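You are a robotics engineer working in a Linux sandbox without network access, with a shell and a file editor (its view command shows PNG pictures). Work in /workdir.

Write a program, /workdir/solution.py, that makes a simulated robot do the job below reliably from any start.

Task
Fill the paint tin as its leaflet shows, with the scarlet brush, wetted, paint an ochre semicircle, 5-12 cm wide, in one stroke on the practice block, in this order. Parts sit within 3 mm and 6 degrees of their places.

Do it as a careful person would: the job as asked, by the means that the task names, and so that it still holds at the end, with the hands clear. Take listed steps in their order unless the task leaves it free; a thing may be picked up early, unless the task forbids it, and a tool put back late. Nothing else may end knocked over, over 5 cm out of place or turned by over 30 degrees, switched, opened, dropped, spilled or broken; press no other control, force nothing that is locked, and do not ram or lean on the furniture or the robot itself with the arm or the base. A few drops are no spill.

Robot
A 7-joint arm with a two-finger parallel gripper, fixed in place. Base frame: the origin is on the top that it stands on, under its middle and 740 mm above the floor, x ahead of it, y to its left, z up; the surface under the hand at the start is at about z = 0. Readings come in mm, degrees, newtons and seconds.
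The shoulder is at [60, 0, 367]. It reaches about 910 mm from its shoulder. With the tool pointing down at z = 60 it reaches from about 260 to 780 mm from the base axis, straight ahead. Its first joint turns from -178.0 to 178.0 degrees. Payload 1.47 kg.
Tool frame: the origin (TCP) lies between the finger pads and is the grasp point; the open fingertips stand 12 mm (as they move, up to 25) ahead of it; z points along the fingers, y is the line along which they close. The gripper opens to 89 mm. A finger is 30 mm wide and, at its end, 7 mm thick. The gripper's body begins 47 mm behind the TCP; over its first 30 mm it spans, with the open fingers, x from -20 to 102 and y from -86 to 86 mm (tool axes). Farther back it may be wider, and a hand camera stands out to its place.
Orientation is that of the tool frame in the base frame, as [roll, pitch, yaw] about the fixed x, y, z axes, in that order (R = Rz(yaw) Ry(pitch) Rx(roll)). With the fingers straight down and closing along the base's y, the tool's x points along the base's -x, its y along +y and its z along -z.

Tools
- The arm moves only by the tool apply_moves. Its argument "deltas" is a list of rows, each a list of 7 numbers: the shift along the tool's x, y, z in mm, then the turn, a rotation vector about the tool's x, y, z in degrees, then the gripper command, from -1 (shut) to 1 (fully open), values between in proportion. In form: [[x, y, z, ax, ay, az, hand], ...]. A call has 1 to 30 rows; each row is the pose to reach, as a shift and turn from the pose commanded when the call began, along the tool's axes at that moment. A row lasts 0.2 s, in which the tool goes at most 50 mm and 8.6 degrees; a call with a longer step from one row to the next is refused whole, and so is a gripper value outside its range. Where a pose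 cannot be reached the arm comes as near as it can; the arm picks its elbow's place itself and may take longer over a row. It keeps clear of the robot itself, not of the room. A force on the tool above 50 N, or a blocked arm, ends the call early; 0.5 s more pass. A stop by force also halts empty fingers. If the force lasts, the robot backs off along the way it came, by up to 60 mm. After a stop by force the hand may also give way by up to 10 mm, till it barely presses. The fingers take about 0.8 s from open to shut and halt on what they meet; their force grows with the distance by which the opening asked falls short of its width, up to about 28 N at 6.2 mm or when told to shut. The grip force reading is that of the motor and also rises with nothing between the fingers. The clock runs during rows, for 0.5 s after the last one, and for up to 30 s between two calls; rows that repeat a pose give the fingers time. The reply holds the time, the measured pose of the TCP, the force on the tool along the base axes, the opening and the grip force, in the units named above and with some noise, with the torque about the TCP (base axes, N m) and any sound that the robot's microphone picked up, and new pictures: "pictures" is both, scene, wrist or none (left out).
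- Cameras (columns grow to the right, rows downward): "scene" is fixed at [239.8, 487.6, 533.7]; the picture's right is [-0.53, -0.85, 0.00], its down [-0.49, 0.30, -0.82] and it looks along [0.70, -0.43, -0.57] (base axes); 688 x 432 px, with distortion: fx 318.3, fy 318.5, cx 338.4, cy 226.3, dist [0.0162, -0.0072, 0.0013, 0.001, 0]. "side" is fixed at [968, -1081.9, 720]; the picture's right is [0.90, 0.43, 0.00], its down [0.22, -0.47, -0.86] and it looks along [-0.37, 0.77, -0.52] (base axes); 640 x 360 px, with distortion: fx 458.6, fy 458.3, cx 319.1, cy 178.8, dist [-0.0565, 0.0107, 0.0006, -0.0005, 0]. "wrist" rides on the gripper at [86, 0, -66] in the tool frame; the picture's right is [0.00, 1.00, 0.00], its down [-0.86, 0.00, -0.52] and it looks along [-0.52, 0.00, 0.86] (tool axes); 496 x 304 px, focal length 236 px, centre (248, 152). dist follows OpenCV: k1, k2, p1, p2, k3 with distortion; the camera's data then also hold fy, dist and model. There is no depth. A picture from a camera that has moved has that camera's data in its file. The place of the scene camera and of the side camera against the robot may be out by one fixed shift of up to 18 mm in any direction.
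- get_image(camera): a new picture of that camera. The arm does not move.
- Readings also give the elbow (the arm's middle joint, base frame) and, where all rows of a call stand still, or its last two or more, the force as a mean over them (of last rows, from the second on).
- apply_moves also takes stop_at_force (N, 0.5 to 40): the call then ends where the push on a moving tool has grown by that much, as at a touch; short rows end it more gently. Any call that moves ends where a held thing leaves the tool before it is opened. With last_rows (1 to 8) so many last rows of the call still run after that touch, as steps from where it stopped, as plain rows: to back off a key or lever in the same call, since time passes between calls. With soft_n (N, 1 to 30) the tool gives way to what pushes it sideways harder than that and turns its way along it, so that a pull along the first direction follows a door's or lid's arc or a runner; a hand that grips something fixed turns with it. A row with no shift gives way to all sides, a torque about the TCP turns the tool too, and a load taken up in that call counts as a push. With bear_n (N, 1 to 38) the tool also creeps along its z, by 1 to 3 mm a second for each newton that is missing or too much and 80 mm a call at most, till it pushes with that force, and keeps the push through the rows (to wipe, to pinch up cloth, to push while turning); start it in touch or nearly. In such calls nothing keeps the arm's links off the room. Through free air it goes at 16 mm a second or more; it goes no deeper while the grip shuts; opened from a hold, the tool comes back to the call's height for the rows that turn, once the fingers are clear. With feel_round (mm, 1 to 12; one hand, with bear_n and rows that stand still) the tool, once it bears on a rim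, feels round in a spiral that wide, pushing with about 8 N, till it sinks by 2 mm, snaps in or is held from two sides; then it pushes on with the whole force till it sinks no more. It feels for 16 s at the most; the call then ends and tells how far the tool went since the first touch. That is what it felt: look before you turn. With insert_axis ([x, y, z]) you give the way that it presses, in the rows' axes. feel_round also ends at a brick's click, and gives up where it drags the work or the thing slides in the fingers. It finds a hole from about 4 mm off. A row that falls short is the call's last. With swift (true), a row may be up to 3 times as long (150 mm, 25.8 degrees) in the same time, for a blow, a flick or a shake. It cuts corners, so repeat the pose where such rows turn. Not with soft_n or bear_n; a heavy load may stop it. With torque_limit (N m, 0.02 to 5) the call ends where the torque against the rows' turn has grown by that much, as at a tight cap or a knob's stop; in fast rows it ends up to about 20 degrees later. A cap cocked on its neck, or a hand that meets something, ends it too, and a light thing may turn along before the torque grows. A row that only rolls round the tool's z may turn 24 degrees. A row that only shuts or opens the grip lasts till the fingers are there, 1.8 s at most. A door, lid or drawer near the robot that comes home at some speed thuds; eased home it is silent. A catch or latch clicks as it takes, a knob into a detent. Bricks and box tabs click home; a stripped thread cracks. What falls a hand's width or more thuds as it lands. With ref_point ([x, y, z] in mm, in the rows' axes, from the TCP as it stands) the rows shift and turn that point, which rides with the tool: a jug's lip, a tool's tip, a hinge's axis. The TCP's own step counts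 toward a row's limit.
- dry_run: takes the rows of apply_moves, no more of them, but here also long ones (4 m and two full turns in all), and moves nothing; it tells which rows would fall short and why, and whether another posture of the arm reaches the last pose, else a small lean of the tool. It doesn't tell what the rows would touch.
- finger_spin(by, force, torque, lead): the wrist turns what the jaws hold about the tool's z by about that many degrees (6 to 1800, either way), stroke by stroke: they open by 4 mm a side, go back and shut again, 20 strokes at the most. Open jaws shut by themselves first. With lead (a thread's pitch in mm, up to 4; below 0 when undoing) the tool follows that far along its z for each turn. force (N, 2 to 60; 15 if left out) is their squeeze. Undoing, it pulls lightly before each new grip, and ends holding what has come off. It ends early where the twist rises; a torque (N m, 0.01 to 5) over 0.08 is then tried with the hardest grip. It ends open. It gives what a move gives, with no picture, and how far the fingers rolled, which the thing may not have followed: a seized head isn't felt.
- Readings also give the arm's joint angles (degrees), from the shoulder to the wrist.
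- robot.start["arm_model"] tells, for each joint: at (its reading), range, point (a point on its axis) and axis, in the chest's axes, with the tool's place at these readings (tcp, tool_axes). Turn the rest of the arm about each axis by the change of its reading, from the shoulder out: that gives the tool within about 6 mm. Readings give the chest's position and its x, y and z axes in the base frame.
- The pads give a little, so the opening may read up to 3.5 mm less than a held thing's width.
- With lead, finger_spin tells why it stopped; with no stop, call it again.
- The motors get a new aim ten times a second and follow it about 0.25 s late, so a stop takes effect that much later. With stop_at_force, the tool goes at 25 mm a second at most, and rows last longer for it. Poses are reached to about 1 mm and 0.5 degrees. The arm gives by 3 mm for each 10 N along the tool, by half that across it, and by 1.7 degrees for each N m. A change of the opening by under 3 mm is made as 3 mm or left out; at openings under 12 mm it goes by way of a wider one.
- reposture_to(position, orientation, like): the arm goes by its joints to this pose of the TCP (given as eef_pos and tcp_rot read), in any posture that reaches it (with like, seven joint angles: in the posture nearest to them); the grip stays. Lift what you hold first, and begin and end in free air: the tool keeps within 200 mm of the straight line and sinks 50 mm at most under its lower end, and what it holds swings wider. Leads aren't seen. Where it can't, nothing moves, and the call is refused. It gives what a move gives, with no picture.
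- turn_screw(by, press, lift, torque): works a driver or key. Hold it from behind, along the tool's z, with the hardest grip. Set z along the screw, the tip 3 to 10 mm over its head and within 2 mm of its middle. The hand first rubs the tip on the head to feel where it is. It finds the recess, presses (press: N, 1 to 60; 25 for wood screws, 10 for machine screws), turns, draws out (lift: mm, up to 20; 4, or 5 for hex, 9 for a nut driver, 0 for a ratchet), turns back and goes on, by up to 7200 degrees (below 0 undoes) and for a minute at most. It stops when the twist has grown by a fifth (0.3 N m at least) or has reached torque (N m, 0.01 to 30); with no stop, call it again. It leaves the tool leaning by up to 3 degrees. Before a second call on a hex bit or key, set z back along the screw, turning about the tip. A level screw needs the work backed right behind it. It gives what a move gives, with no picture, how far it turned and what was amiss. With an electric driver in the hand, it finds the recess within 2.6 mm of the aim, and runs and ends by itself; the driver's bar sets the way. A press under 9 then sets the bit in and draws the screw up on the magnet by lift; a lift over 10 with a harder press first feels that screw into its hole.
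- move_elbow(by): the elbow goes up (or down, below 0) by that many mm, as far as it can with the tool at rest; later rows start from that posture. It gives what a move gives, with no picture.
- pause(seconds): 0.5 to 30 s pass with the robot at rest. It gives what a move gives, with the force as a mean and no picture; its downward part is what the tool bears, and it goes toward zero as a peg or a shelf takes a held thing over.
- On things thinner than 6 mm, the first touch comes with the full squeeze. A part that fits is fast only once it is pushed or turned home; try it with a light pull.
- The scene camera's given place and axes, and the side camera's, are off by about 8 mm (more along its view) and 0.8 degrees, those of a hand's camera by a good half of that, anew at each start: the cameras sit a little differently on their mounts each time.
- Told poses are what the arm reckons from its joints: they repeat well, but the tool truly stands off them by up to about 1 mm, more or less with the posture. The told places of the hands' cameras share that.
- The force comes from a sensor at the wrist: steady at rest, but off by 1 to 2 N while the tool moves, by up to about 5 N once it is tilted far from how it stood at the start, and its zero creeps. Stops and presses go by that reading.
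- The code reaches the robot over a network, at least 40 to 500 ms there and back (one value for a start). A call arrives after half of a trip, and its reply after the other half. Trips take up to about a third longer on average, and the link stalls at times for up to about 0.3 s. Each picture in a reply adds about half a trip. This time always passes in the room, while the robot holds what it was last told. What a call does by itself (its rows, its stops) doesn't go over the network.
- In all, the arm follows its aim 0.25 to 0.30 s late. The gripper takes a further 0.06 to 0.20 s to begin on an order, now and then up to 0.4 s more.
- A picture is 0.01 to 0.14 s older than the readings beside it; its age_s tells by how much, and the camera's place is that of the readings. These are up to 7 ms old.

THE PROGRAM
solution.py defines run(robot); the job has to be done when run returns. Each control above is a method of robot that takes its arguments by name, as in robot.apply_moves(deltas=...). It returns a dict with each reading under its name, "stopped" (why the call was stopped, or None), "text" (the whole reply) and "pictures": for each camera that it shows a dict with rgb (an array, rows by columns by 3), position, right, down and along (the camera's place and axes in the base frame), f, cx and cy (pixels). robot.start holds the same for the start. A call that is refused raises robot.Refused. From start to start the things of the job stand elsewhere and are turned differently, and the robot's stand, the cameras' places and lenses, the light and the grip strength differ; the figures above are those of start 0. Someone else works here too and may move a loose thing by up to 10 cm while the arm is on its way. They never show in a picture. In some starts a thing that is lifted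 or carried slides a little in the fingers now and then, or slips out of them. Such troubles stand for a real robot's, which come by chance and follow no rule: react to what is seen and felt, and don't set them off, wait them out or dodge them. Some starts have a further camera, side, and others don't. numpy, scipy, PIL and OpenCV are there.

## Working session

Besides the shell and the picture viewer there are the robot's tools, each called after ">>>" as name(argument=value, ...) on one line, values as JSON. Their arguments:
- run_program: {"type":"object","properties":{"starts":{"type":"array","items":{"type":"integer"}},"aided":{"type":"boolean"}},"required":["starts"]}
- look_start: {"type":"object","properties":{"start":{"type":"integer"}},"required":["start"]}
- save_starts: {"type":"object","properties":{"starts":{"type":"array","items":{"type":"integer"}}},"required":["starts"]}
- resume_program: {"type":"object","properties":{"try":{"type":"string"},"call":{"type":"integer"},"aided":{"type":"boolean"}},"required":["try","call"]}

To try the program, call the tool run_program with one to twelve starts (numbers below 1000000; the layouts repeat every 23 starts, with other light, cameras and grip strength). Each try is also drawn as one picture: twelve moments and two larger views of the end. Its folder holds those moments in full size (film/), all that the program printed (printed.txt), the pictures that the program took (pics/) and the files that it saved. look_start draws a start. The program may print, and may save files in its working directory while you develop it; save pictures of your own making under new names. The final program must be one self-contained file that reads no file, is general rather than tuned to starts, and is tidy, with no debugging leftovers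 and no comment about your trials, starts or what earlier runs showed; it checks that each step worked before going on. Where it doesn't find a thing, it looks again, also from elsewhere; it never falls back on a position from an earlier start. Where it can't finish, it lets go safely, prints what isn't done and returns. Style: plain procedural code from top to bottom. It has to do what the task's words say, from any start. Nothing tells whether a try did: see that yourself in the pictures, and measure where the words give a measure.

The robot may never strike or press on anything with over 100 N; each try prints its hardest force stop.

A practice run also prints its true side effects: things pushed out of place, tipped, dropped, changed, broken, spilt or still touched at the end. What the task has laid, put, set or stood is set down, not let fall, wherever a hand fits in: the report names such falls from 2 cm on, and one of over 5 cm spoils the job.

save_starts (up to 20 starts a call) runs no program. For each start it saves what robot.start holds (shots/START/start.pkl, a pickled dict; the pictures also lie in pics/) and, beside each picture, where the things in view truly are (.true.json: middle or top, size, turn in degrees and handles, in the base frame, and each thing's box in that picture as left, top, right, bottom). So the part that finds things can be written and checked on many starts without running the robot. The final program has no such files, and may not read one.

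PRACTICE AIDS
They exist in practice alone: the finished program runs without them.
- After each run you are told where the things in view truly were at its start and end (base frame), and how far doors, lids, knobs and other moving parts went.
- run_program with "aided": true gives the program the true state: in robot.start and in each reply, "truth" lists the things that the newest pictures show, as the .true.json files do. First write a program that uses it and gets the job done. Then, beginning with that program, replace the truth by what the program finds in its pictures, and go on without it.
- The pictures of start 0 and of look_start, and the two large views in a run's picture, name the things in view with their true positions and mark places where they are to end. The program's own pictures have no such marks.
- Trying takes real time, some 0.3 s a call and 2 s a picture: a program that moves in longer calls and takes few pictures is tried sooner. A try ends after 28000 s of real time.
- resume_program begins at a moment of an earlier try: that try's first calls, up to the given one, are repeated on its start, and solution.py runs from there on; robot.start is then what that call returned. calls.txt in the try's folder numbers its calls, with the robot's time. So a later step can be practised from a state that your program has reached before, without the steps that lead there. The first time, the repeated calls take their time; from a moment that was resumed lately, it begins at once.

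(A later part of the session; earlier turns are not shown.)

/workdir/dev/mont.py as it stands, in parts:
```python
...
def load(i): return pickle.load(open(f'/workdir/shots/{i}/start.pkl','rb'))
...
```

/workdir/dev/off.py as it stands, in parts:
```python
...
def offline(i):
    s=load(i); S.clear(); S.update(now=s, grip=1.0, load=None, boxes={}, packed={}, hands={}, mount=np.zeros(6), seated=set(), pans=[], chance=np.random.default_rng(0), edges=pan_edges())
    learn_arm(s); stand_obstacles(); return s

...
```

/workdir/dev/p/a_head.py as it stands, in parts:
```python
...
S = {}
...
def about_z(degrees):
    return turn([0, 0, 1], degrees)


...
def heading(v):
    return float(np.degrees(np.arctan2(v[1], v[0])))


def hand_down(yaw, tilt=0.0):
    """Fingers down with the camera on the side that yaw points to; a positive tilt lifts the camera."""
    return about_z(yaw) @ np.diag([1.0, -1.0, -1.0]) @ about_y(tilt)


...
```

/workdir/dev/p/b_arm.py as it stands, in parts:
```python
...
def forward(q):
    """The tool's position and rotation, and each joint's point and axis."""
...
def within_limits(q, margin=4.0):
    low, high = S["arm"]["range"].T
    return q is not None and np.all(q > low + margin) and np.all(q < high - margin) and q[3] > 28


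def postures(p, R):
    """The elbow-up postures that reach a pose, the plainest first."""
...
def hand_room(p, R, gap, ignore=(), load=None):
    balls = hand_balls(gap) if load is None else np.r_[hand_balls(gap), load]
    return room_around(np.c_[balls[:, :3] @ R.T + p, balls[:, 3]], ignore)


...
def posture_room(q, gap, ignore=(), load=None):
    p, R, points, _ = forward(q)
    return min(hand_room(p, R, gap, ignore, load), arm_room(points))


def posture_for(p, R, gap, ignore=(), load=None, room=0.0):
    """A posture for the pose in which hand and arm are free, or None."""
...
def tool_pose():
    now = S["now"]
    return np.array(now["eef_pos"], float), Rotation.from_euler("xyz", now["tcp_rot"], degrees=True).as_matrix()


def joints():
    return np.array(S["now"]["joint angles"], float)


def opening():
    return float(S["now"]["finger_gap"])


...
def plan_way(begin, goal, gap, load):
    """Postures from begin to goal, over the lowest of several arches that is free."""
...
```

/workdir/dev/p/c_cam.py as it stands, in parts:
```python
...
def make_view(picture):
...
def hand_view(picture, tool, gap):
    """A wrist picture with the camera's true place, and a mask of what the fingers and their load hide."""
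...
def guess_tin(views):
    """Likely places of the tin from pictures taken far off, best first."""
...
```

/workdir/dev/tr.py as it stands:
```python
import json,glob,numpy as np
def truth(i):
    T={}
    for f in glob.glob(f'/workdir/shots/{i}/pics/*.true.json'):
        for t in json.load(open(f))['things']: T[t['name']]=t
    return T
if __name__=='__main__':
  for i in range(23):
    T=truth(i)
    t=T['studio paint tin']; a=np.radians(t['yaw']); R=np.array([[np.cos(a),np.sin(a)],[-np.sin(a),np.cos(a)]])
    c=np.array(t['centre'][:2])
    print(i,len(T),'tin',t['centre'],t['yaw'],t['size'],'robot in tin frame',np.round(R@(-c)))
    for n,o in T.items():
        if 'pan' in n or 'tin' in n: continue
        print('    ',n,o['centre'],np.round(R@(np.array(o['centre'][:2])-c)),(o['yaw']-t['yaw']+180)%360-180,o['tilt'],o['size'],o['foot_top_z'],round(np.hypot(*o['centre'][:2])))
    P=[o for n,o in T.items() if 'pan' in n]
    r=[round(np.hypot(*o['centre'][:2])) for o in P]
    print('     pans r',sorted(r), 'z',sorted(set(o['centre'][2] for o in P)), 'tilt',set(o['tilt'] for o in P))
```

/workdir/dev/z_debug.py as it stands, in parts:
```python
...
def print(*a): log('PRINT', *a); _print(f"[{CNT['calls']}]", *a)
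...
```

>>> run_program(starts=[80,81,82,83,84,85,86,87,88,89,90,91])

```text
start 80: the program ran to its end; ended at 863 s after 480 calls; force stops 0; side effects: none; picture: runs/068_start80/film.png
truly, at the start (base frame, mm): studio paint tin middle [417.0, 92.0, 17.0], turned -135.0 degrees; lemon yellow whole pan middle [700.0, 358.0, 18.0], turned -97.0 degrees; yellow ochre whole pan middle [581.0, 257.0, 18.0], turned -102.0 degrees; orange whole pan middle [629.0, 47.0, 18.0], turned 128.0 degrees; cadmium red whole pan middle [770.0, 216.0, 18.0], turned 165.0 degrees; rose whole pan middle [475.0, 283.0, 12.0], turned 43.0 degrees; violet whole pan middle [229.0, 120.0, 6.0], turned -113.0 degrees; cobalt blue whole pan middle [716.0, 201.0, 18.0], turned -3.0 degrees; turquoise whole pan middle [676.0, 310.0, 18.0], turned -144.0 degrees; sap green whole pan middle [484.0, 417.0, 6.0], turned -18.0 degrees; burnt umber whole pan middle [413.0, 372.0, 6.0], turned -114.0 degrees; lamp black whole pan middle [665.0, 404.0, 18.0], turned -69.0 degrees; chinese white whole pan middle [629.0, 138.0, 18.0], turned -40.0 degrees; travel brush tube middle [665.0, 127.0, 24.0], turned -135.0 degrees; scarlet brush middle [286.0, -166.0, 27.0], turned 45.0 degrees; practice block middle [265.0, -46.0, 16.0], turned -135.0 degrees
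truly, at the end (base frame, mm): studio paint tin middle [417.0, 92.0, 17.0], turned -135.0 degrees; lemon yellow whole pan middle [484.0, 109.0, 22.0], turned 45.0 degrees; yellow ochre whole pan middle [468.0, 92.0, 22.0], turned -135.0 degrees; orange whole pan middle [450.0, 75.0, 22.0], turned -135.0 degrees; cadmium red whole pan middle [434.0, 58.0, 22.0], turned -135.0 degrees; rose whole pan middle [417.0, 42.0, 22.0], turned 45.0 degrees; violet whole pan middle [400.0, 24.0, 22.0], turned -134.0 degrees; cobalt blue whole pan middle [452.0, 141.0, 22.0], turned 45.0 degrees; turquoise whole pan middle [435.0, 124.0, 22.0], turned -135.0 degrees; sap green whole pan middle [419.0, 108.0, 22.0], turned 45.0 degrees; burnt umber whole pan middle [401.0, 90.0, 22.0], turned 45.0 degrees; lamp black whole pan middle [385.0, 74.0, 22.0], turned -135.0 degrees; chinese white whole pan middle [367.0, 57.0, 22.0], turned -135.0 degrees; travel brush tube middle [385.0, 124.0, 20.0], turned -135.0 degrees; scarlet brush middle [286.0, -166.0, 27.0], turned 45.0 degrees; practice block middle [265.0, -46.0, 16.0], turned -135.0 degrees
The tin is filled and the semicircle is painted.

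start 81: the program ran to its end; ended at 1062 s after 548 calls; force stops 0; side effects: none; picture: runs/068_start81/film.png
truly, at the start (base frame, mm): studio paint tin middle [509.0, -184.0, 17.0], turned -45.0 degrees; lemon yellow whole pan middle [315.0, -36.0, 18.0], turned 124.0 degrees; yellow ochre whole pan middle [392.0, -32.0, 18.0], turned 62.0 degrees; orange whole pan middle [423.0, 23.0, 18.0], turned 138.0 degrees; cadmium red whole pan middle [450.0, 148.0, 18.0], turned -131.0 degrees; rose whole pan middle [296.0, 51.0, 18.0], turned 26.0 degrees; violet whole pan middle [306.0, -133.0, 10.0], turned -95.0 degrees; cobalt blue whole pan middle [320.0, 136.0, 18.0], turned -96.0 degrees; turquoise whole pan middle [231.0, 35.0, 18.0], turned 149.0 degrees; sap green whole pan middle [190.0, -201.0, 6.0], turned -172.0 degrees; burnt umber whole pan middle [191.0, -137.0, 6.0], turned -119.0 degrees; lamp black whole pan middle [239.0, -167.0, 6.0], turned 177.0 degrees; chinese white whole pan middle [563.0, 51.0, 18.0], turned 113.0 degrees; travel brush tube middle [474.0, 64.0, 24.0], turned -45.0 degrees; scarlet brush middle [767.0, -315.0, 27.0], turned 135.0 degrees; practice block middle [647.0, -336.0, 16.0], turned -45.0 degrees
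truly, at the end (base frame, mm): studio paint tin middle [509.0, -184.0, 17.0], turned -45.0 degrees; lemon yellow whole pan middle [493.0, -115.0, 22.0], turned 135.0 degrees; yellow ochre whole pan middle [510.0, -133.0, 22.0], turned 135.0 degrees; orange whole pan middle [527.0, -149.0, 22.0], turned 135.0 degrees; cadmium red whole pan middle [544.0, -166.0, 22.0], turned 135.0 degrees; rose whole pan middle [561.0, -183.0, 22.0], turned -45.0 degrees; violet whole pan middle [578.0, -200.0, 22.0], turned -45.0 degrees; cobalt blue whole pan middle [460.0, -148.0, 22.0], turned -45.0 degrees; turquoise whole pan middle [477.0, -165.0, 22.0], turned -45.0 degrees; sap green whole pan middle [494.0, -182.0, 22.0], turned 135.0 degrees; burnt umber whole pan middle [511.0, -199.0, 22.0], turned 135.0 degrees; lamp black whole pan middle [528.0, -216.0, 22.0], turned 135.0 degrees; chinese white whole pan middle [545.0, -233.0, 22.0], turned 135.0 degrees; travel brush tube middle [476.0, -216.0, 20.0], turned -45.0 degrees; scarlet brush middle [770.0, -318.0, 27.0], turned 132.0 degrees; practice block middle [647.0, -336.0, 16.0], turned -45.0 degrees
Trying again: the thing slipped out of the fingers
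Trying again: the arm stopped on its way (the held thing left the tool; the commanded pose is now the measured one)
Trying again: the arm stopped on its way (the held thing left the tool; the commanded pose is now the measured one)
Trying again: the arm stopped on its way (the held thing left the tool; the commanded pose is now the measured one)
The tin is filled and the semicircle is painted.

start 82: the program ran to its end; ended at 1249 s after 593 calls; force stops 0; side effects: none; picture: runs/068_start82/film.png
truly, at the start (base frame, mm): studio paint tin middle [230.0, 360.0, 17.0], turned -90.0 degrees; lemon yellow whole pan middle [252.0, 695.0, 18.0], turned 169.0 degrees; yellow ochre whole pan middle [132.0, 610.0, 12.0], turned -139.0 degrees; orange whole pan middle [431.0, 549.0, 18.0], turned -162.0 degrees; cadmium red whole pan middle [463.0, 608.0, 18.0], turned -114.0 degrees; rose whole pan middle [161.0, 505.0, 18.0], turned 41.0 degrees; violet whole pan middle [238.0, 580.0, 18.0], turned 78.0 degrees; cobalt blue whole pan middle [435.0, 657.0, 18.0], turned 22.0 degrees; turquoise whole pan middle [208.0, 723.0, 18.0], turned 32.0 degrees; sap green whole pan middle [160.0, 704.0, 18.0], turned -124.0 degrees; burnt umber whole pan middle [181.0, 652.0, 18.0], turned 158.0 degrees; lamp black whole pan middle [227.0, 645.0, 18.0], turned -23.0 degrees; chinese white whole pan middle [415.0, 488.0, 18.0], turned 149.0 degrees; travel brush tube middle [380.0, 560.0, 24.0], turned -90.0 degrees; scarlet brush middle [320.0, 85.0, 27.0], turned 90.0 degrees; practice block middle [220.0, 155.0, 16.0], turned -90.0 degrees
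truly, at the end (base frame, mm): studio paint tin middle [230.0, 360.0, 17.0], turned -90.0 degrees; lemon yellow whole pan middle [266.0, 419.0, 22.0], turned 90.0 degrees; yellow ochre whole pan middle [266.0, 395.0, 22.0], turned -90.0 degrees; orange whole pan middle [267.0, 371.0, 22.0], turned -90.0 degrees; cadmium red whole pan middle [266.0, 348.0, 22.0], turned 90.0 degrees; rose whole pan middle [267.0, 324.0, 22.0], turned -90.0 degrees; violet whole pan middle [267.0, 300.0, 22.0], turned 91.0 degrees; cobalt blue whole pan middle [220.0, 419.0, 22.0], turned 90.0 degrees; turquoise whole pan middle [221.0, 395.0, 22.0], turned 90.0 degrees; sap green whole pan middle [221.0, 371.0, 22.0], turned -90.0 degrees; burnt umber whole pan middle [221.0, 347.0, 22.0], turned -90.0 degrees; lamp black whole pan middle [221.0, 324.0, 22.0], turned -90.0 degrees; chinese white whole pan middle [220.0, 300.0, 22.0], turned 90.0 degrees; travel brush tube middle [184.0, 360.0, 21.0], turned -90.0 degrees; scarlet brush middle [320.0, 82.0, 27.0], turned 90.0 degrees; practice block middle [220.0, 155.0, 16.0], turned -90.0 degrees
Trying again: the arm stopped on its way (the held thing left the tool; the commanded pose is now the measured one)
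Trying again: the arm stopped on its way (the held thing left the tool; the commanded pose is now the measured one)
The tin is filled and the semicircle is painted.

start 83: the program ran to its end; ended at 1112 s after 580 calls; force stops 0; side effects: none; picture: runs/068_start83/film.png
truly, at the start (base frame, mm): studio paint tin middle [230.0, 410.0, 17.0], turned -90.0 degrees; lemon yellow whole pan middle [259.0, 586.0, 18.0], turned -14.0 degrees; yellow ochre whole pan middle [174.0, 787.0, 18.0], turned 66.0 degrees; orange whole pan middle [482.0, 433.0, 10.0], turned 6.0 degrees; cadmium red whole pan middle [355.0, 697.0, 18.0], turned 29.0 degrees; rose whole pan middle [132.0, 606.0, 10.0], turned -7.0 degrees; violet whole pan middle [177.0, 678.0, 18.0], turned 28.0 degrees; cobalt blue whole pan middle [262.0, 777.0, 18.0], turned -131.0 degrees; turquoise whole pan middle [251.0, 672.0, 18.0], turned 18.0 degrees; sap green whole pan middle [90.0, 344.0, 6.0], turned 46.0 degrees; burnt umber whole pan middle [192.0, 585.0, 18.0], turned 73.0 degrees; lamp black whole pan middle [99.0, 727.0, 6.0], turned 50.0 degrees; chinese white whole pan middle [312.0, 530.0, 18.0], turned 42.0 degrees; travel brush tube middle [380.0, 610.0, 24.0], turned -90.0 degrees; scarlet brush middle [320.0, 135.0, 27.0], turned 90.0 degrees; practice block middle [220.0, 205.0, 16.0], turned -90.0 degrees
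truly, at the end (base frame, mm): studio paint tin middle [230.0, 410.0, 17.0], turned -90.0 degrees; lemon yellow whole pan middle [266.0, 469.0, 22.0], turned 90.0 degrees; yellow ochre whole pan middle [266.0, 445.0, 22.0], turned -90.0 degrees; orange whole pan middle [267.0, 422.0, 22.0], turned 90.0 degrees; cadmium red whole pan middle [267.0, 398.0, 22.0], turned 90.0 degrees; rose whole pan middle [267.0, 374.0, 22.0], turned -90.0 degrees; violet whole pan middle [267.0, 350.0, 22.0], turned -89.0 degrees; cobalt blue whole pan middle [220.0, 469.0, 22.0], turned 90.0 degrees; turquoise whole pan middle [220.0, 445.0, 22.0], turned 91.0 degrees; sap green whole pan middle [221.0, 421.0, 22.0], turned 91.0 degrees; burnt umber whole pan middle [221.0, 398.0, 22.0], turned -90.0 degrees; lamp black whole pan middle [221.0, 373.0, 22.0], turned -89.0 degrees; chinese white whole pan middle [221.0, 350.0, 22.0], turned -89.0 degrees; travel brush tube middle [184.0, 409.0, 21.0], turned -90.0 degrees; scarlet brush middle [321.0, 136.0, 27.0], turned 90.0 degrees; practice block middle [220.0, 205.0, 16.0], turned -90.0 degrees
Trying again: the pan did not show as it was
Trying again: the thing slipped out of the fingers
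The tin is filled and the semicircle is painted.

start 84: the program ran to its end; ended at 954 s after 489 calls; force stops 0; side effects: none; picture: runs/068_start84/film.png
truly, at the start (base frame, mm): studio paint tin middle [241.0, 354.0, 17.0], turned -89.0 degrees; lemon yellow whole pan middle [259.0, 739.0, 18.0], turned 170.0 degrees; yellow ochre whole pan middle [254.0, 499.0, 18.0], turned 24.0 degrees; orange whole pan middle [339.0, 518.0, 18.0], turned 148.0 degrees; cadmium red whole pan middle [342.0, 737.0, 18.0], turned -51.0 degrees; rose whole pan middle [219.0, 699.0, 18.0], turned 163.0 degrees; violet whole pan middle [148.0, 592.0, 14.0], turned -96.0 degrees; cobalt blue whole pan middle [279.0, 654.0, 18.0], turned 89.0 degrees; turquoise whole pan middle [46.0, 587.0, 6.0], turned -63.0 degrees; sap green whole pan middle [145.0, 440.0, 13.0], turned -75.0 degrees; burnt umber whole pan middle [81.0, 255.0, 6.0], turned -100.0 degrees; lamp black whole pan middle [172.0, 495.0, 18.0], turned 90.0 degrees; chinese white whole pan middle [421.0, 559.0, 18.0], turned -174.0 degrees; travel brush tube middle [389.0, 556.0, 24.0], turned -89.0 degrees; scarlet brush middle [335.0, 80.0, 27.0], turned 91.0 degrees; practice block middle [234.0, 149.0, 16.0], turned -89.0 degrees
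truly, at the end (base frame, mm): studio paint tin middle [241.0, 354.0, 17.0], turned -89.0 degrees; lemon yellow whole pan middle [276.0, 414.0, 22.0], turned 91.0 degrees; yellow ochre whole pan middle [276.0, 390.0, 22.0], turned 91.0 degrees; orange whole pan middle [277.0, 366.0, 22.0], turned 91.0 degrees; cadmium red whole pan middle [277.0, 342.0, 22.0], turned 90.0 degrees; rose whole pan middle [277.0, 319.0, 22.0], turned -89.0 degrees; violet whole pan middle [278.0, 294.0, 22.0], turned 91.0 degrees; cobalt blue whole pan middle [230.0, 413.0, 22.0], turned 90.0 degrees; turquoise whole pan middle [231.0, 390.0, 22.0], turned -89.0 degrees; sap green whole pan middle [231.0, 365.0, 22.0], turned 91.0 degrees; burnt umber whole pan middle [231.0, 341.0, 22.0], turned 90.0 degrees; lamp black whole pan middle [231.0, 317.0, 22.0], turned -89.0 degrees; chinese white whole pan middle [232.0, 294.0, 22.0], turned 91.0 degrees; travel brush tube middle [195.0, 354.0, 20.0], turned -90.0 degrees; scarlet brush middle [335.0, 80.0, 27.0], turned 91.0 degrees; practice block middle [234.0, 149.0, 16.0], turned -89.0 degrees
The tin is filled and the semicircle is painted.

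start 85: the program ran to its end; ended at 862 s after 439 calls; force stops 0; side effects: none; picture: runs/068_start85/film.png
truly, at the start (base frame, mm): studio paint tin middle [230.0, 310.0, 17.0], turned -90.0 degrees; lemon yellow whole pan middle [256.0, 654.0, 18.0], turned 124.0 degrees; yellow ochre whole pan middle [117.0, 274.0, 6.0], turned 175.0 degrees; orange whole pan middle [454.0, 400.0, 18.0], turned 172.0 degrees; cadmium red whole pan middle [412.0, 589.0, 18.0], turned 127.0 degrees; rose whole pan middle [203.0, 460.0, 18.0], turned -7.0 degrees; violet whole pan middle [48.0, 567.0, 6.0], turned -6.0 degrees; cobalt blue whole pan middle [264.0, 421.0, 18.0], turned 97.0 degrees; turquoise whole pan middle [251.0, 610.0, 18.0], turned -96.0 degrees; sap green whole pan middle [197.0, 659.0, 18.0], turned 137.0 degrees; burnt umber whole pan middle [158.0, 504.0, 18.0], turned -78.0 degrees; lamp black whole pan middle [96.0, 585.0, 6.0], turned 129.0 degrees; chinese white whole pan middle [446.0, 498.0, 18.0], turned -20.0 degrees; travel brush tube middle [380.0, 510.0, 24.0], turned -90.0 degrees; scarlet brush middle [320.0, 35.0, 27.0], turned 90.0 degrees; practice block middle [220.0, 105.0, 16.0], turned -90.0 degrees
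truly, at the end (base frame, mm): studio paint tin middle [230.0, 310.0, 17.0], turned -90.0 degrees; lemon yellow whole pan middle [266.0, 370.0, 22.0], turned 90.0 degrees; yellow ochre whole pan middle [265.0, 346.0, 22.0], turned -90.0 degrees; orange whole pan middle [265.0, 322.0, 22.0], turned 89.0 degrees; cadmium red whole pan middle [265.0, 298.0, 22.0], turned -90.0 degrees; rose whole pan middle [266.0, 275.0, 22.0], turned -90.0 degrees; violet whole pan middle [265.0, 251.0, 22.0], turned -90.0 degrees; cobalt blue whole pan middle [219.0, 369.0, 22.0], turned -91.0 degrees; turquoise whole pan middle [219.0, 346.0, 22.0], turned -90.0 degrees; sap green whole pan middle [219.0, 322.0, 22.0], turned 90.0 degrees; burnt umber whole pan middle [219.0, 299.0, 22.0], turned 90.0 degrees; lamp black whole pan middle [219.0, 274.0, 22.0], turned 91.0 degrees; chinese white whole pan middle [219.0, 251.0, 22.0], turned 90.0 degrees; travel brush tube middle [183.0, 309.0, 21.0], turned -90.0 degrees; scarlet brush middle [318.0, 34.0, 27.0], turned 93.0 degrees; practice block middle [220.0, 105.0, 16.0], turned -90.0 degrees
The tin is filled and the semicircle is painted.

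start 86: the program ran to its end; ended at 11 s after 5 calls; force stops 0; side effects: none; picture: runs/068_start86/film.png
truly, at the start (base frame, mm): studio paint tin middle [509.0, -184.0, 17.0], turned -45.0 degrees; lemon yellow whole pan middle [415.0, -227.0, 6.0], turned 38.0 degrees; yellow ochre whole pan middle [341.0, -147.0, 14.0], turned -83.0 degrees; orange whole pan middle [555.0, 91.0, 18.0], turned -176.0 degrees; cadmium red whole pan middle [397.0, 31.0, 18.0], turned 126.0 degrees; rose whole pan middle [366.0, -57.0, 18.0], turned -82.0 degrees; violet whole pan middle [286.0, -24.0, 18.0], turned 152.0 degrees; cobalt blue whole pan middle [453.0, 168.0, 18.0], turned 57.0 degrees; turquoise whole pan middle [236.0, -140.0, 6.0], turned 132.0 degrees; sap green whole pan middle [493.0, -352.0, 6.0], turned -107.0 degrees; burnt umber whole pan middle [218.0, -206.0, 6.0], turned 137.0 degrees; lamp black whole pan middle [288.0, 47.0, 18.0], turned 88.0 degrees; chinese white whole pan middle [513.0, 130.0, 18.0], turned -176.0 degrees; travel brush tube middle [474.0, 64.0, 24.0], turned -45.0 degrees; scarlet brush middle [767.0, -315.0, 27.0], turned 135.0 degrees; practice block middle [647.0, -336.0, 16.0], turned -45.0 degrees
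truly, at the end (base frame, mm): studio paint tin middle [509.0, -184.0, 17.0], turned -45.0 degrees; lemon yellow whole pan middle [415.0, -227.0, 6.0], turned 38.0 degrees; yellow ochre whole pan middle [341.0, -147.0, 14.0], turned -83.0 degrees; orange whole pan middle [555.0, 91.0, 18.0], turned -176.0 degrees; cadmium red whole pan middle [397.0, 31.0, 18.0], turned 126.0 degrees; rose whole pan middle [366.0, -57.0, 18.0], turned -82.0 degrees; violet whole pan middle [286.0, -24.0, 18.0], turned 152.0 degrees; cobalt blue whole pan middle [453.0, 168.0, 18.0], turned 57.0 degrees; turquoise whole pan middle [236.0, -140.0, 6.0], turned 132.0 degrees; sap green whole pan middle [493.0, -352.0, 6.0], turned -107.0 degrees; burnt umber whole pan middle [218.0, -206.0, 6.0], turned 137.0 degrees; lamp black whole pan middle [288.0, 47.0, 18.0], turned 88.0 degrees; chinese white whole pan middle [513.0, 130.0, 18.0], turned -176.0 degrees; travel brush tube middle [474.0, 64.0, 24.0], turned -45.0 degrees; scarlet brush middle [767.0, -315.0, 27.0], turned 135.0 degrees; practice block middle [647.0, -336.0, 16.0], turned -45.0 degrees
Trying again: no free way
Trying again: no free way
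Not done: finding the things, the lemon yellow pan, the yellow ochre pan, the orange pan, the cadmium red pan, the rose pan, the violet pan, the cobalt blue pan, the turquoise pan, the sap green pan, the burnt umber pan, the lamp black pan, the chinese white pan, the tube, the semicircle, putting the brush back

start 87: the program ran to its end; ended at 993 s after 510 calls; force stops 0; side effects: none; picture: runs/068_start87/film.png
truly, at the start (base frame, mm): studio paint tin middle [505.0, 238.0, 17.0], turned 0.0 degrees; lemon yellow whole pan middle [273.0, 193.0, 18.0], turned 37.0 degrees; yellow ochre whole pan middle [137.0, 220.0, 18.0], turned -92.0 degrees; orange whole pan middle [385.0, 371.0, 18.0], turned 55.0 degrees; cadmium red whole pan middle [136.0, 275.0, 18.0], turned 65.0 degrees; rose whole pan middle [402.0, 134.0, 10.0], turned 65.0 degrees; violet whole pan middle [336.0, 213.0, 18.0], turned -174.0 degrees; cobalt blue whole pan middle [110.0, 341.0, 18.0], turned -176.0 degrees; turquoise whole pan middle [352.0, -43.0, 6.0], turned -135.0 degrees; sap green whole pan middle [671.0, 99.0, 6.0], turned 16.0 degrees; burnt umber whole pan middle [461.0, 127.0, 6.0], turned -23.0 degrees; lamp black whole pan middle [211.0, 155.0, 18.0], turned 84.0 degrees; chinese white whole pan middle [329.0, 351.0, 18.0], turned -114.0 degrees; travel brush tube middle [305.0, 388.0, 24.0], turned 0.0 degrees; scarlet brush middle [780.0, 327.0, 27.0], turned 180.0 degrees; practice block middle [710.0, 227.0, 16.0], turned 0.0 degrees
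truly, at the end (base frame, mm): studio paint tin middle [504.0, 238.0, 17.0], turned 0.0 degrees; lemon yellow whole pan middle [444.0, 274.0, 22.0], turned 180.0 degrees; yellow ochre whole pan middle [468.0, 274.0, 22.0], turned 0.0 degrees; orange whole pan middle [491.0, 274.0, 22.0], turned 180.0 degrees; cadmium red whole pan middle [516.0, 274.0, 22.0], turned 0.0 degrees; rose whole pan middle [539.0, 274.0, 22.0], turned -180.0 degrees; violet whole pan middle [564.0, 273.0, 22.0], turned 180.0 degrees; cobalt blue whole pan middle [444.0, 228.0, 22.0], turned 0.0 degrees; turquoise whole pan middle [467.0, 228.0, 22.0], turned 0.0 degrees; sap green whole pan middle [491.0, 228.0, 22.0], turned 180.0 degrees; burnt umber whole pan middle [515.0, 228.0, 22.0], turned 180.0 degrees; lamp black whole pan middle [540.0, 228.0, 22.0], turned 0.0 degrees; chinese white whole pan middle [563.0, 227.0, 22.0], turned 180.0 degrees; travel brush tube middle [504.0, 191.0, 21.0], turned 0.0 degrees; scarlet brush middle [781.0, 326.0, 27.0], turned -151.0 degrees; practice block middle [710.0, 227.0, 16.0], turned 0.0 degrees
The tin is filled and the semicircle is painted.

start 88: the program ran to its end; ended at 1071 s after 482 calls; force stops 0; side effects: none; picture: runs/068_start88/film.png
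truly, at the start (base frame, mm): studio paint tin middle [237.0, 349.0, 17.0], turned -92.0 degrees; lemon yellow whole pan middle [224.0, 501.0, 18.0], turned 78.0 degrees; yellow ochre whole pan middle [177.0, 716.0, 18.0], turned 31.0 degrees; orange whole pan middle [447.0, 267.0, 18.0], turned -155.0 degrees; cadmium red whole pan middle [393.0, 667.0, 18.0], turned 90.0 degrees; rose whole pan middle [66.0, 592.0, 6.0], turned 170.0 degrees; violet whole pan middle [89.0, 504.0, 6.0], turned -96.0 degrees; cobalt blue whole pan middle [345.0, 690.0, 18.0], turned -10.0 degrees; turquoise whole pan middle [157.0, 612.0, 15.0], turned 68.0 degrees; sap green whole pan middle [208.0, 660.0, 18.0], turned 59.0 degrees; burnt umber whole pan middle [235.0, 601.0, 18.0], turned -37.0 degrees; lamp black whole pan middle [196.0, 551.0, 18.0], turned 60.0 degrees; chinese white whole pan middle [345.0, 471.0, 18.0], turned 10.0 degrees; travel brush tube middle [395.0, 543.0, 24.0], turned -92.0 degrees; scarlet brush middle [316.0, 71.0, 27.0], turned 88.0 degrees; practice block middle [219.0, 145.0, 16.0], turned -92.0 degrees
truly, at the end (base frame, mm): studio paint tin middle [236.0, 349.0, 17.0], turned -92.0 degrees; lemon yellow whole pan middle [274.0, 408.0, 22.0], turned 87.0 degrees; yellow ochre whole pan middle [273.0, 383.0, 22.0], turned -92.0 degrees; orange whole pan middle [272.0, 360.0, 22.0], turned 88.0 degrees; cadmium red whole pan middle [271.0, 337.0, 22.0], turned -92.0 degrees; rose whole pan middle [270.0, 312.0, 22.0], turned 88.0 degrees; violet whole pan middle [269.0, 288.0, 22.0], turned 88.0 degrees; cobalt blue whole pan middle [228.0, 409.0, 22.0], turned -92.0 degrees; turquoise whole pan middle [227.0, 386.0, 22.0], turned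 88.0 degrees; sap green whole pan middle [226.0, 362.0, 22.0], turned 88.0 degrees; burnt umber whole pan middle [225.0, 338.0, 22.0], turned 87.0 degrees; lamp black whole pan middle [224.0, 314.0, 22.0], turned -92.0 degrees; chinese white whole pan middle [223.0, 290.0, 22.0], turned -92.0 degrees; travel brush tube middle [190.0, 350.0, 21.0], turned -92.0 degrees; scarlet brush middle [315.0, 71.0, 27.0], turned 90.0 degrees; practice block middle [219.0, 145.0, 16.0], turned -92.0 degrees
The tin is filled and the semicircle is painted.

start 89: the program ran to its end; ended at 1010 s after 549 calls; force stops 0; side effects: none; picture: runs/068_start89/film.png
truly, at the start (base frame, mm): studio paint tin middle [453.0, 127.0, 17.0], turned -135.0 degrees; lemon yellow whole pan middle [577.0, 305.0, 18.0], turned 44.0 degrees; yellow ochre whole pan middle [592.0, 403.0, 12.0], turned -132.0 degrees; orange whole pan middle [755.0, 132.0, 18.0], turned 37.0 degrees; cadmium red whole pan middle [779.0, 312.0, 18.0], turned 168.0 degrees; rose whole pan middle [717.0, 355.0, 18.0], turned 166.0 degrees; violet whole pan middle [269.0, 139.0, 6.0], turned -167.0 degrees; cobalt blue whole pan middle [616.0, 240.0, 18.0], turned 19.0 degrees; turquoise whole pan middle [634.0, 351.0, 18.0], turned 91.0 degrees; sap green whole pan middle [653.0, 456.0, 14.0], turned -133.0 degrees; burnt umber whole pan middle [323.0, 139.0, 10.0], turned 135.0 degrees; lamp black whole pan middle [389.0, 214.0, 10.0], turned -75.0 degrees; chinese white whole pan middle [637.0, -34.0, 13.0], turned 101.0 degrees; travel brush tube middle [700.0, 162.0, 24.0], turned -135.0 degrees; scarlet brush middle [322.0, -131.0, 27.0], turned 45.0 degrees; practice block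 middle [301.0, -11.0, 16.0], turned -135.0 degrees
truly, at the end (base frame, mm): studio paint tin middle [452.0, 127.0, 17.0], turned -135.0 degrees; lemon yellow whole pan middle [520.0, 144.0, 22.0], turned 45.0 degrees; yellow ochre whole pan middle [503.0, 128.0, 22.0], turned -135.0 degrees; orange whole pan middle [486.0, 111.0, 22.0], turned 45.0 degrees; cadmium red whole pan middle [469.0, 93.0, 22.0], turned -135.0 degrees; rose whole pan middle [452.0, 77.0, 22.0], turned 45.0 degrees; violet whole pan middle [435.0, 60.0, 22.0], turned 45.0 degrees; cobalt blue whole pan middle [487.0, 176.0, 22.0], turned 45.0 degrees; turquoise whole pan middle [470.0, 160.0, 22.0], turned 45.0 degrees; sap green whole pan middle [453.0, 143.0, 22.0], turned -136.0 degrees; burnt umber whole pan middle [437.0, 126.0, 22.0], turned -135.0 degrees; lamp black whole pan middle [419.0, 109.0, 22.0], turned -135.0 degrees; chinese white whole pan middle [402.0, 92.0, 22.0], turned 45.0 degrees; travel brush tube middle [421.0, 160.0, 20.0], turned -135.0 degrees; scarlet brush middle [323.0, -129.0, 27.0], turned 45.0 degrees; practice block middle [301.0, -11.0, 16.0], turned -135.0 degrees
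The tin is filled and the semicircle is painted.

start 90: the program ran to its end; ended at 1022 s after 486 calls; force stops 0; side effects: none; picture: runs/068_start90/film.png
truly, at the start (base frame, mm): studio paint tin middle [230.0, 310.0, 17.0], turned -90.0 degrees; lemon yellow whole pan middle [249.0, 518.0, 18.0], turned -103.0 degrees; yellow ochre whole pan middle [131.0, 233.0, 12.0], turned -79.0 degrees; orange whole pan middle [340.0, 492.0, 18.0], turned 121.0 degrees; cadmium red whole pan middle [325.0, 565.0, 18.0], turned -176.0 degrees; rose whole pan middle [254.0, 453.0, 18.0], turned 120.0 degrees; violet whole pan middle [162.0, 677.0, 18.0], turned -66.0 degrees; cobalt blue whole pan middle [441.0, 547.0, 18.0], turned -140.0 degrees; turquoise whole pan middle [82.0, 637.0, 6.0], turned 51.0 degrees; sap green whole pan middle [125.0, 350.0, 6.0], turned 108.0 degrees; burnt umber whole pan middle [204.0, 466.0, 18.0], turned 97.0 degrees; lamp black whole pan middle [131.0, 552.0, 6.0], turned 18.0 degrees; chinese white whole pan middle [443.0, 326.0, 18.0], turned -95.0 degrees; travel brush tube middle [380.0, 510.0, 24.0], turned -90.0 degrees; scarlet brush middle [320.0, 35.0, 27.0], turned 90.0 degrees; practice block middle [220.0, 105.0, 16.0], turned -90.0 degrees
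truly, at the end (base frame, mm): studio paint tin middle [229.0, 310.0, 17.0], turned -90.0 degrees; lemon yellow whole pan middle [265.0, 369.0, 22.0], turned -90.0 degrees; yellow ochre whole pan middle [265.0, 345.0, 22.0], turned -90.0 degrees; orange whole pan middle [265.0, 321.0, 22.0], turned -90.0 degrees; cadmium red whole pan middle [265.0, 298.0, 22.0], turned -90.0 degrees; rose whole pan middle [265.0, 273.0, 22.0], turned 90.0 degrees; violet whole pan middle [265.0, 250.0, 22.0], turned -90.0 degrees; cobalt blue whole pan middle [219.0, 370.0, 22.0], turned -90.0 degrees; turquoise whole pan middle [219.0, 345.0, 22.0], turned 90.0 degrees; sap green whole pan middle [219.0, 322.0, 22.0], turned 90.0 degrees; burnt umber whole pan middle [219.0, 297.0, 22.0], turned -90.0 degrees; lamp black whole pan middle [219.0, 273.0, 22.0], turned -90.0 degrees; chinese white whole pan middle [219.0, 250.0, 22.0], turned -90.0 degrees; travel brush tube middle [183.0, 310.0, 20.0], turned -90.0 degrees; scarlet brush middle [320.0, 37.0, 27.0], turned 90.0 degrees; practice block middle [220.0, 105.0, 16.0], turned -90.0 degrees
The tin is filled and the semicircle is painted.

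start 91: the program ran to its end; ended at 912 s after 489 calls; force stops 0; side effects: none; picture: runs/068_start91/film.png
truly, at the start (base frame, mm): studio paint tin middle [490.0, 230.0, 17.0], turned 0.0 degrees; lemon yellow whole pan middle [270.0, 127.0, 6.0], turned 171.0 degrees; yellow ochre whole pan middle [269.0, -20.0, 6.0], turned 55.0 degrees; orange whole pan middle [465.0, 478.0, 6.0], turned -96.0 degrees; cadmium red whole pan middle [118.0, 281.0, 18.0], turned 85.0 degrees; rose whole pan middle [423.0, 123.0, 10.0], turned -51.0 degrees; violet whole pan middle [330.0, 237.0, 18.0], turned -93.0 degrees; cobalt blue whole pan middle [208.0, 376.0, 18.0], turned 177.0 degrees; turquoise whole pan middle [165.0, 243.0, 18.0], turned -118.0 degrees; sap green whole pan middle [308.0, 178.0, 18.0], turned 72.0 degrees; burnt umber whole pan middle [197.0, 191.0, 18.0], turned -49.0 degrees; lamp black whole pan middle [174.0, 121.0, 10.0], turned -91.0 degrees; chinese white whole pan middle [280.0, 297.0, 18.0], turned -117.0 degrees; travel brush tube middle [290.0, 380.0, 24.0], turned 0.0 degrees; scarlet brush middle [765.0, 320.0, 27.0], turned 180.0 degrees; practice block middle [695.0, 220.0, 16.0], turned 0.0 degrees
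truly, at the end (base frame, mm): studio paint tin middle [489.0, 230.0, 17.0], turned 0.0 degrees; lemon yellow whole pan middle [429.0, 266.0, 22.0], turned 180.0 degrees; yellow ochre whole pan middle [453.0, 266.0, 22.0], turned -180.0 degrees; orange whole pan middle [477.0, 265.0, 22.0], turned 180.0 degrees; cadmium red whole pan middle [500.0, 266.0, 22.0], turned 0.0 degrees; rose whole pan middle [524.0, 265.0, 22.0], turned -180.0 degrees; violet whole pan middle [548.0, 266.0, 22.0], turned -180.0 degrees; cobalt blue whole pan middle [429.0, 220.0, 22.0], turned 0.0 degrees; turquoise whole pan middle [452.0, 220.0, 22.0], turned 0.0 degrees; sap green whole pan middle [477.0, 220.0, 22.0], turned 180.0 degrees; burnt umber whole pan middle [500.0, 219.0, 22.0], turned 180.0 degrees; lamp black whole pan middle [524.0, 220.0, 22.0], turned -1.0 degrees; chinese white whole pan middle [548.0, 220.0, 22.0], turned -180.0 degrees; travel brush tube middle [488.0, 183.0, 20.0], turned 0.0 degrees; scarlet brush middle [763.0, 318.0, 27.0], turned -177.0 degrees; practice block middle [695.0, 220.0, 16.0], turned 0.0 degrees
Trying again: the thing slipped out of the fingers
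Trying again: the pan did not show as it was
The tin is filled and the semicircle is painted.
```

```bash
cd /workdir && cmp solution.py dev/sol_v4.py; cat runs/068_start86/calls.txt; ls runs/068_start86/pics; cat dev/fake.py | head -60; cat dev/mont.py
```

```text
1 3.3 s pause
2 4.9 s apply_moves
3 8.0 s pause
4 9.0 s apply_moves
5 10.8 s apply_moves
000_scene.json
000_scene.png
000_side.json
000_side.png
000_wrist.json
000_wrist.png
# kinematic stand-in for the robot (planning tests)
class Fake:
    class Refused(Exception): pass
    def __init__(s,start):
        s.start=start; s.q=np.array(start['joint angles'],float); s.gap=88.8; s.calls=0; s.minroom=99; s.log=[]
    def reply(s,stopped=None):
        p,R=forward(s.q)[:2]; s.calls+=1
        return {'eef_pos':p.tolist(),'tcp_rot':Rotation.from_matrix(R).as_euler('xyz',degrees=True).tolist(),'joint angles':s.q.tolist(),'finger_gap':s.gap,'stopped':stopped,'wrist_force':[0,0,0],'grasp_force':0,
          'pictures':{'wrist':{'rgb':np.zeros((304,496,3),'u1'),'position':p+R@CAMERA_AT,'right':(R@CAMERA_AXES)[:,0],'down':(R@CAMERA_AXES)[:,1],'along':(R@CAMERA_AXES)[:,2],'f':236,'cx':248,'cy':152}}}
    def reposture_to(s,position,orientation,like):
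        s.q=np.array(like,float); return s.reply()
    def apply_moves(s,deltas,**k):
        p0,R0=forward(s.q)[:2]
        for r in deltas:
            q=solve_near(p0+R0@r[:3],R0@turn(r[3:6],1),s.q)
            if q is None: print('ROW UNREACHABLE'); break
            s.q=q; s.gap=(r[6]+1)*44.5
        return s.reply()
    def get_image(s,camera): return s.reply()
def fake(i):
    st=offline(i); S['robot']=Fake(st); T=truth(i); t=T['studio paint tin']
    return T,flat_pose(*t['centre'][:2],t['yaw'])
import pickle,cv2,numpy as np,sys
def load(i): return pickle.load(open(f'/workdir/shots/{i}/start.pkl','rb'))
if __name__=='__main__':
    for name,rng in (('a',range(0,6)),('b',range(6,12)),('c',range(12,18)),('d',range(18,23))):
        ims=[]
        for i in rng:
            s=load(i); im=s['pictures']['scene']['rgb'][:,:,::-1].copy()
            im=cv2.resize(im,(688,432))
            cv2.putText(im,str(i),(5,25),0,0.8,(0,0,255),2); ims.append(im)
        while len(ims)<6: ims.append(np.zeros_like(ims[0]))
        cv2.imwrite(f'v/scene_{name}.png',np.vstack([np.hstack(ims[k:k+2]) for k in (0,2,4)]))
    for i in range(23):
        s=load(i)
        print(i,s['eef_pos'],s['tcp_rot'],{c:(p['rgb'].shape[:2],round(p['f']),np.round(p['position']).tolist(), 'dist' in p) for c,p in s['pictures'].items()})
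```

>>> save_starts(starts=[86])

```text
shots/86: start.pkl, pics/000_scene.true.json, pics/000_wrist.true.json, pics/000_side.true.json
```

View /workdir/runs/068_start86/film.png

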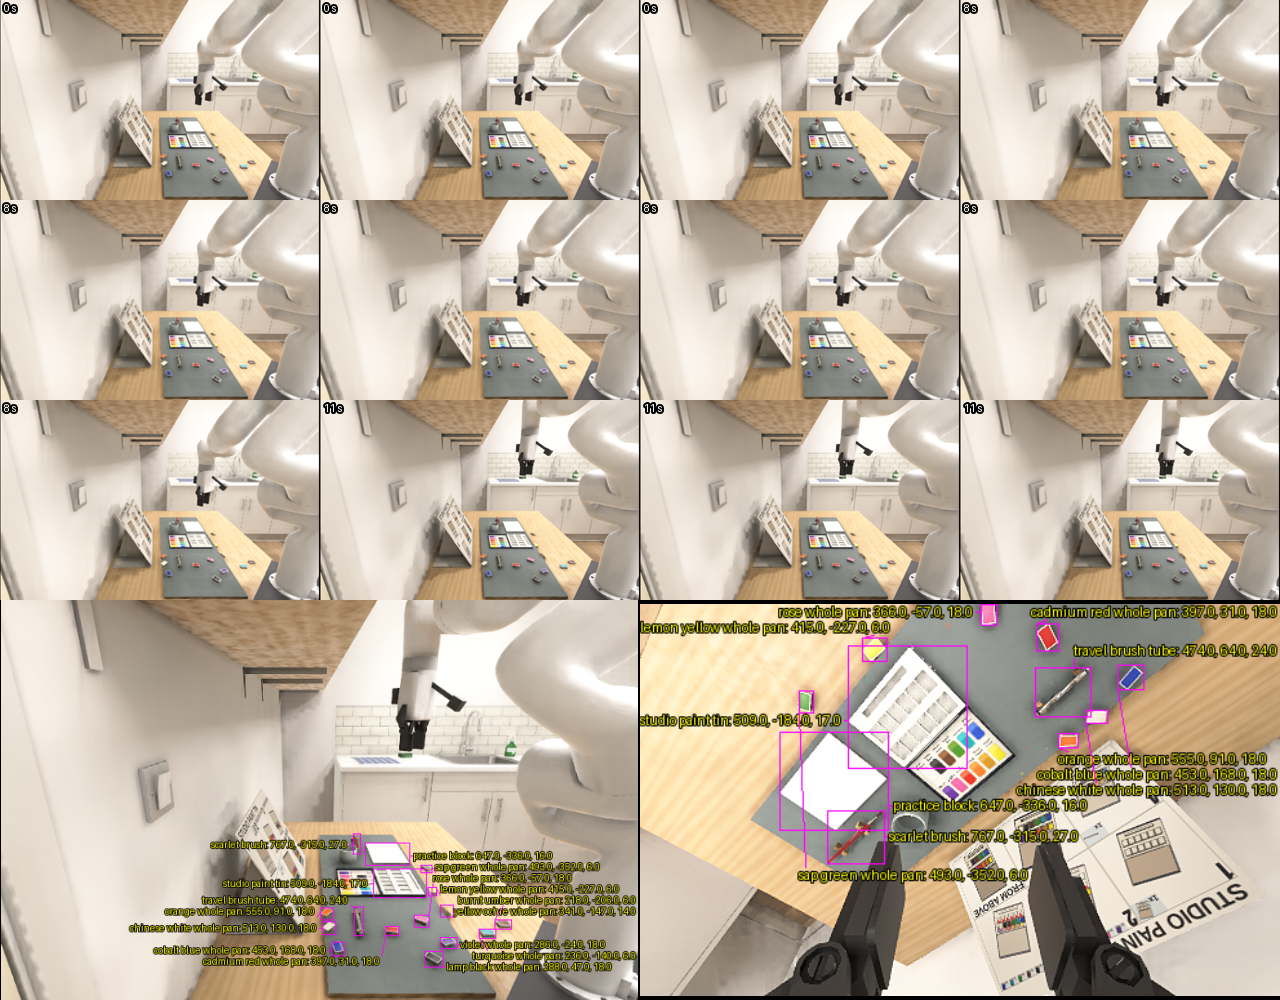

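```bash
cd /workdir && cat > dev/t78.py <<'EOF'
exec(open('dev/off.py').read())
s=offline(86); S['held']=None
print(s['joint angles'], s['eef_pos']); print(S['arm']['range'].tolist())
pictures=s['pictures']
views=[hand_view(p,tool_pose(),opening()) if n=='wrist' else make_view(p) for n,p in pictures.items()]
G=guess_tin(views); print([np.round(g[0]) for g in G])
begin=joints(); print('room at start',posture_room(begin,88.8), 'limits',within_limits(begin,1))
for g in G[:2]:
    b=heading(g[0]-S['shoulder']); p=S['shoulder']*[1,1,0]+about_z(b)@[370,0,300]
    goal=posture_for(p,hand_down(b,35),88.8); print('goal',goal, posture_room(goal,88.8))
    count=int(np.ceil(np.abs((goal-begin)*[1/30,1/25,1/45,1/40,1/60,1/45,1/165]).max()))
    for t in np.linspace(0,1,11):
        q=begin+t*(goal-begin); print(round(t,1),np.round(q),np.round(forward(q)[0]),round(posture_room(q,88.8)),within_limits(q,1))
    print(plan_way(begin,goal,88.8,None)); break
for i in range(23):
    print(i,load(i)['joint angles'])
EOF
python3 dev/t78.py
```

```text
[-101.9, -54.3, 69.7, 127.8, 50.3, 82.1, 126.3] [454.2, -91.9, 308.8]
[[-175.0, 175.0], [-116.0, 118.0], [-175.0, 175.0], [-3.0, 181.0], [-175.0, 175.0], [-95.0, 178.0], [-175.0, 175.0]]
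[array([ 500., -175.,    0.]), array([ 518., -169.,    0.]), array([ 512., -199.,    0.]), array([ 638., -331.,    0.])]
room at start 132.19060003623548 limits TrueTraceback (most recent call last):
  File "/workdir/dev/t78.py", line 10, in <module>
    goal=posture_for(p,hand_down(b,35),88.8); print('goal',goal, posture_room(goal,88.8))
                                                                 ~~~~~~~~~~~~^^^^^^^^^^^
  File "/workdir/dev/p/b_arm.py", line 131, in posture_room
    p, R, points, _ = forward(q)
                      ~~~~~~~^^^
  File "/workdir/dev/p/b_arm.py", line 19, in forward
    R = R @ turn(arm["axis"][i], q[i] - arm["at"][i])
                                 ~^^^
TypeError: 'NoneType' object is not subscriptable
```

```bash
cd /workdir && cat > dev/t78.py <<'EOF'
exec(open('dev/off.py').read())
s=offline(86); S['held']=None
print(s['arm_model']); print(s['chest position'], s['chest axes'])
print(forward(joints())[0], s['eef_pos'])
begin=joints()
for b in (-22,23,-67):
    p=S['shoulder']*[1,1,0]+about_z(b)@[370,0,300]
    print(b,p,postures(p,hand_down(b,35)), hand_room(p,hand_down(b,35),88.8))
    goal=posture_for(p,hand_down(b,35),88.8)
    if goal is None: continue
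    for t in np.linspace(0,1,11):
        q=begin+t*(goal-begin); print(round(t,1),np.round(q),np.round(forward(q)[0]),round(posture_room(q,88.8)),within_limits(q,1))
    print(plan_way(begin,goal,88.8,None)); break
for i in range(23):
    print(i,load(i)['joint angles'])
print(load(17)['arm_model'])
EOF
python3 dev/t78.py
```

```text
{'at': [-101.94, -54.26, 69.7, 127.84, 50.32, 82.12, 126.35], 'range': [[-175.0, 175.0], [-116.0, 118.0], [-175.0, 175.0], [-3.0, 181.0], [-175.0, 175.0], [-95.0, 178.0], [-175.0, 175.0]], 'point': [[60.0, 0.0, 0.0], [60.0, 0.0, 0.0], [109.2, 232.7, 171.2], [155.2, 212.1, 186.0], [408.7, -30.9, 188.5], [408.7, -30.9, 188.5], [454.0, -92.0, 91.6]], 'axis': [[0.0, 0.0, 1.0], [0.9784, -0.2068, 0.0], [0.1679, 0.7941, 0.5841], [0.4527, 0.4643, -0.7613], [0.5886, -0.7969, -0.136], [0.8045, 0.5939, 0.0018], [0.0021, 0.0002, -1.0]], 'slides': [False, False, False, False, False, False, False], 'tcp': [454.3, -92.0, -58.2], 'tool_axes': [[-1.0, -0.0015, -0.0021], [-0.0015, 1.0, 0.0002], [0.0021, 0.0002, -1.0]]}
[0.1, -0.0, 367.1] [[1.0, 0.0, 0.0], [0.0, 1.0, 0.0], [0.0, 0.0, 1.0]]
[454.68 -91.8  309.13] [454.2, -91.9, 308.8]
-22 [ 403.16 -138.6   300.  ] [array([-22.01, -38.32,  -0.01, 170.21,   0.02,  13.11,  -0.02])] 82.41294405571205
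23 [400.69 144.57 300.  ] [array([ 22.99, -38.32,  -0.01, 170.21,   0.02,  13.11,  -0.02])] 81.26195929309702
0.0 [-102.  -54.   70.  128.   50.   82.  126.] [455. -92. 309.] 132 True
0.1 [-89. -53.  63. 132.  45.  75. 114.] [449. -79. 336.] 82 True
0.2 [-77. -51.  56. 136.  40.  68. 101.] [444. -66. 357.] 32 True
0.3 [-64. -50.  49. 141.  35.  61.  88.] [440. -54. 372.] -14 True
0.4 [-52. -48.  42. 145.  30.  55.  76.] [438. -40. 380.] -53 True
0.5 [-39. -46.  35. 149.  25.  48.  63.] [438. -23. 380.] -84 True
0.6 [-27. -45.  28. 153.  20.  41.  51.] [438.  -2. 374.] -48 True
0.7 [-14. -43.  21. 157.  15.  34.  38.] [438.  26. 361.] -7 True
0.8 [ -2. -42.  14. 162.  10.  27.  25.] [433.  60. 344.] 34 True
0.9 [ 11. -40.   7. 166.   5.  20.  13.] [422. 100. 323.] 72 True
1.0 [ 23. -38.  -0. 170.   0.  13.  -0.] [401. 145. 300.] 81 True
None
0 [-51.0, 7.1, 17.6, 120.1, -2.7, 53.1, 148.1]
1 [-94.7, -51.2, 65.4, 123.9, 45.3, 85.5, 134.4]
2 [44.6, -16.9, 6.6, 145.5, 2.5, 51.3, -130.6]
3 [88.8, -35.9, -68.4, 130.5, -35.8, 68.8, -140.5]
4 [76.0, -4.2, 6.2, 121.6, 0.5, 62.5, -98.1]
5 [70.9, 7.3, 5.7, 115.0, -0.8, 57.7, -103.1]
6 [99.6, -30.5, -66.8, 123.3, -29.4, 72.3, -134.2]
7 [-69.0, 40.9, 86.5, 119.9, -45.8, 65.6, -140.7]
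8 [35.6, 4.0, 7.3, 113.4, -0.6, 62.6, -136.9]
9 [75.0, -12.8, 6.2, 141.9, 1.7, 50.9, -100.1]
10 [41.6, -20.9, 3.8, 145.9, 1.6, 54.9, -135.7]
11 [-99.9, -50.6, 65.7, 124.0, 45.0, 84.8, 129.4]
12 [-48.4, -7.2, 6.0, 131.5, 0.9, 55.7, 137.0]
13 [96.3, -35.6, -65.0, 128.4, -33.7, 71.8, -132.1]
14 [102.9, 5.3, 6.7, 108.4, -0.7, 66.3, -70.1]
15 [41.3, -13.7, -0.1, 144.9, 0.0, 48.9, -138.8]
16 [4.5, 6.6, 22.7, 120.8, -3.2, 53.2, -151.0]
17 [78.0, -35.6, -69.6, 120.5, -34.3, 76.2, -158.1]
18 [65.5, 3.6, 5.4, 111.2, -0.4, 65.1, -109.0]
19 [99.6, 8.6, 6.8, 118.0, -1.3, 53.4, -72.9]
20 [6.6, 7.0, 23.8, 120.6, -3.5, 53.0, -147.6]
21 [34.7, 3.0, 7.3, 111.1, -0.4, 66.0, -137.8]
22 [60.8, -3.3, 5.2, 123.7, 0.3, 59.6, -114.1]
{'at': [77.98, -35.65, -69.59, 120.52, -34.27, 76.16, -158.15], 'range': [[-175.0, 175.0], [-116.0, 118.0], [-175.0, 175.0], [-3.0, 181.0], [-175.0, 175.0], [-95.0, 178.0], [-175.0, 175.0]], 'point': [[60.0, 0.0, 0.0], [60.0, 0.0, 0.0], [24.4, -167.0, 238.1], [75.6, -162.7, 248.8], [414.9, -74.3, 229.7], [414.9, -74.3, 229.7], [485.7, -46.1, 132.8]], 'axis': [[0.0, 0.0, 1.0], [-0.9781, 0.2083, 0.0], [-0.1214, -0.57, 0.8126], [-0.1823, 0.8175, 0.5463], [0.9022, 0.36, -0.2376], [-0.3708, 0.9287, -0.0009], [0.0018, -0.0002, -1.0]], 'slides': [False, False, False, False, False, False, False], 'tcp': [486.0, -46.1, -17.0], 'tool_axes': [[-1.0, 0.0015, -0.0018], [0.0015, 1.0, -0.0002], [0.0018, -0.0002, -1.0]]}
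```

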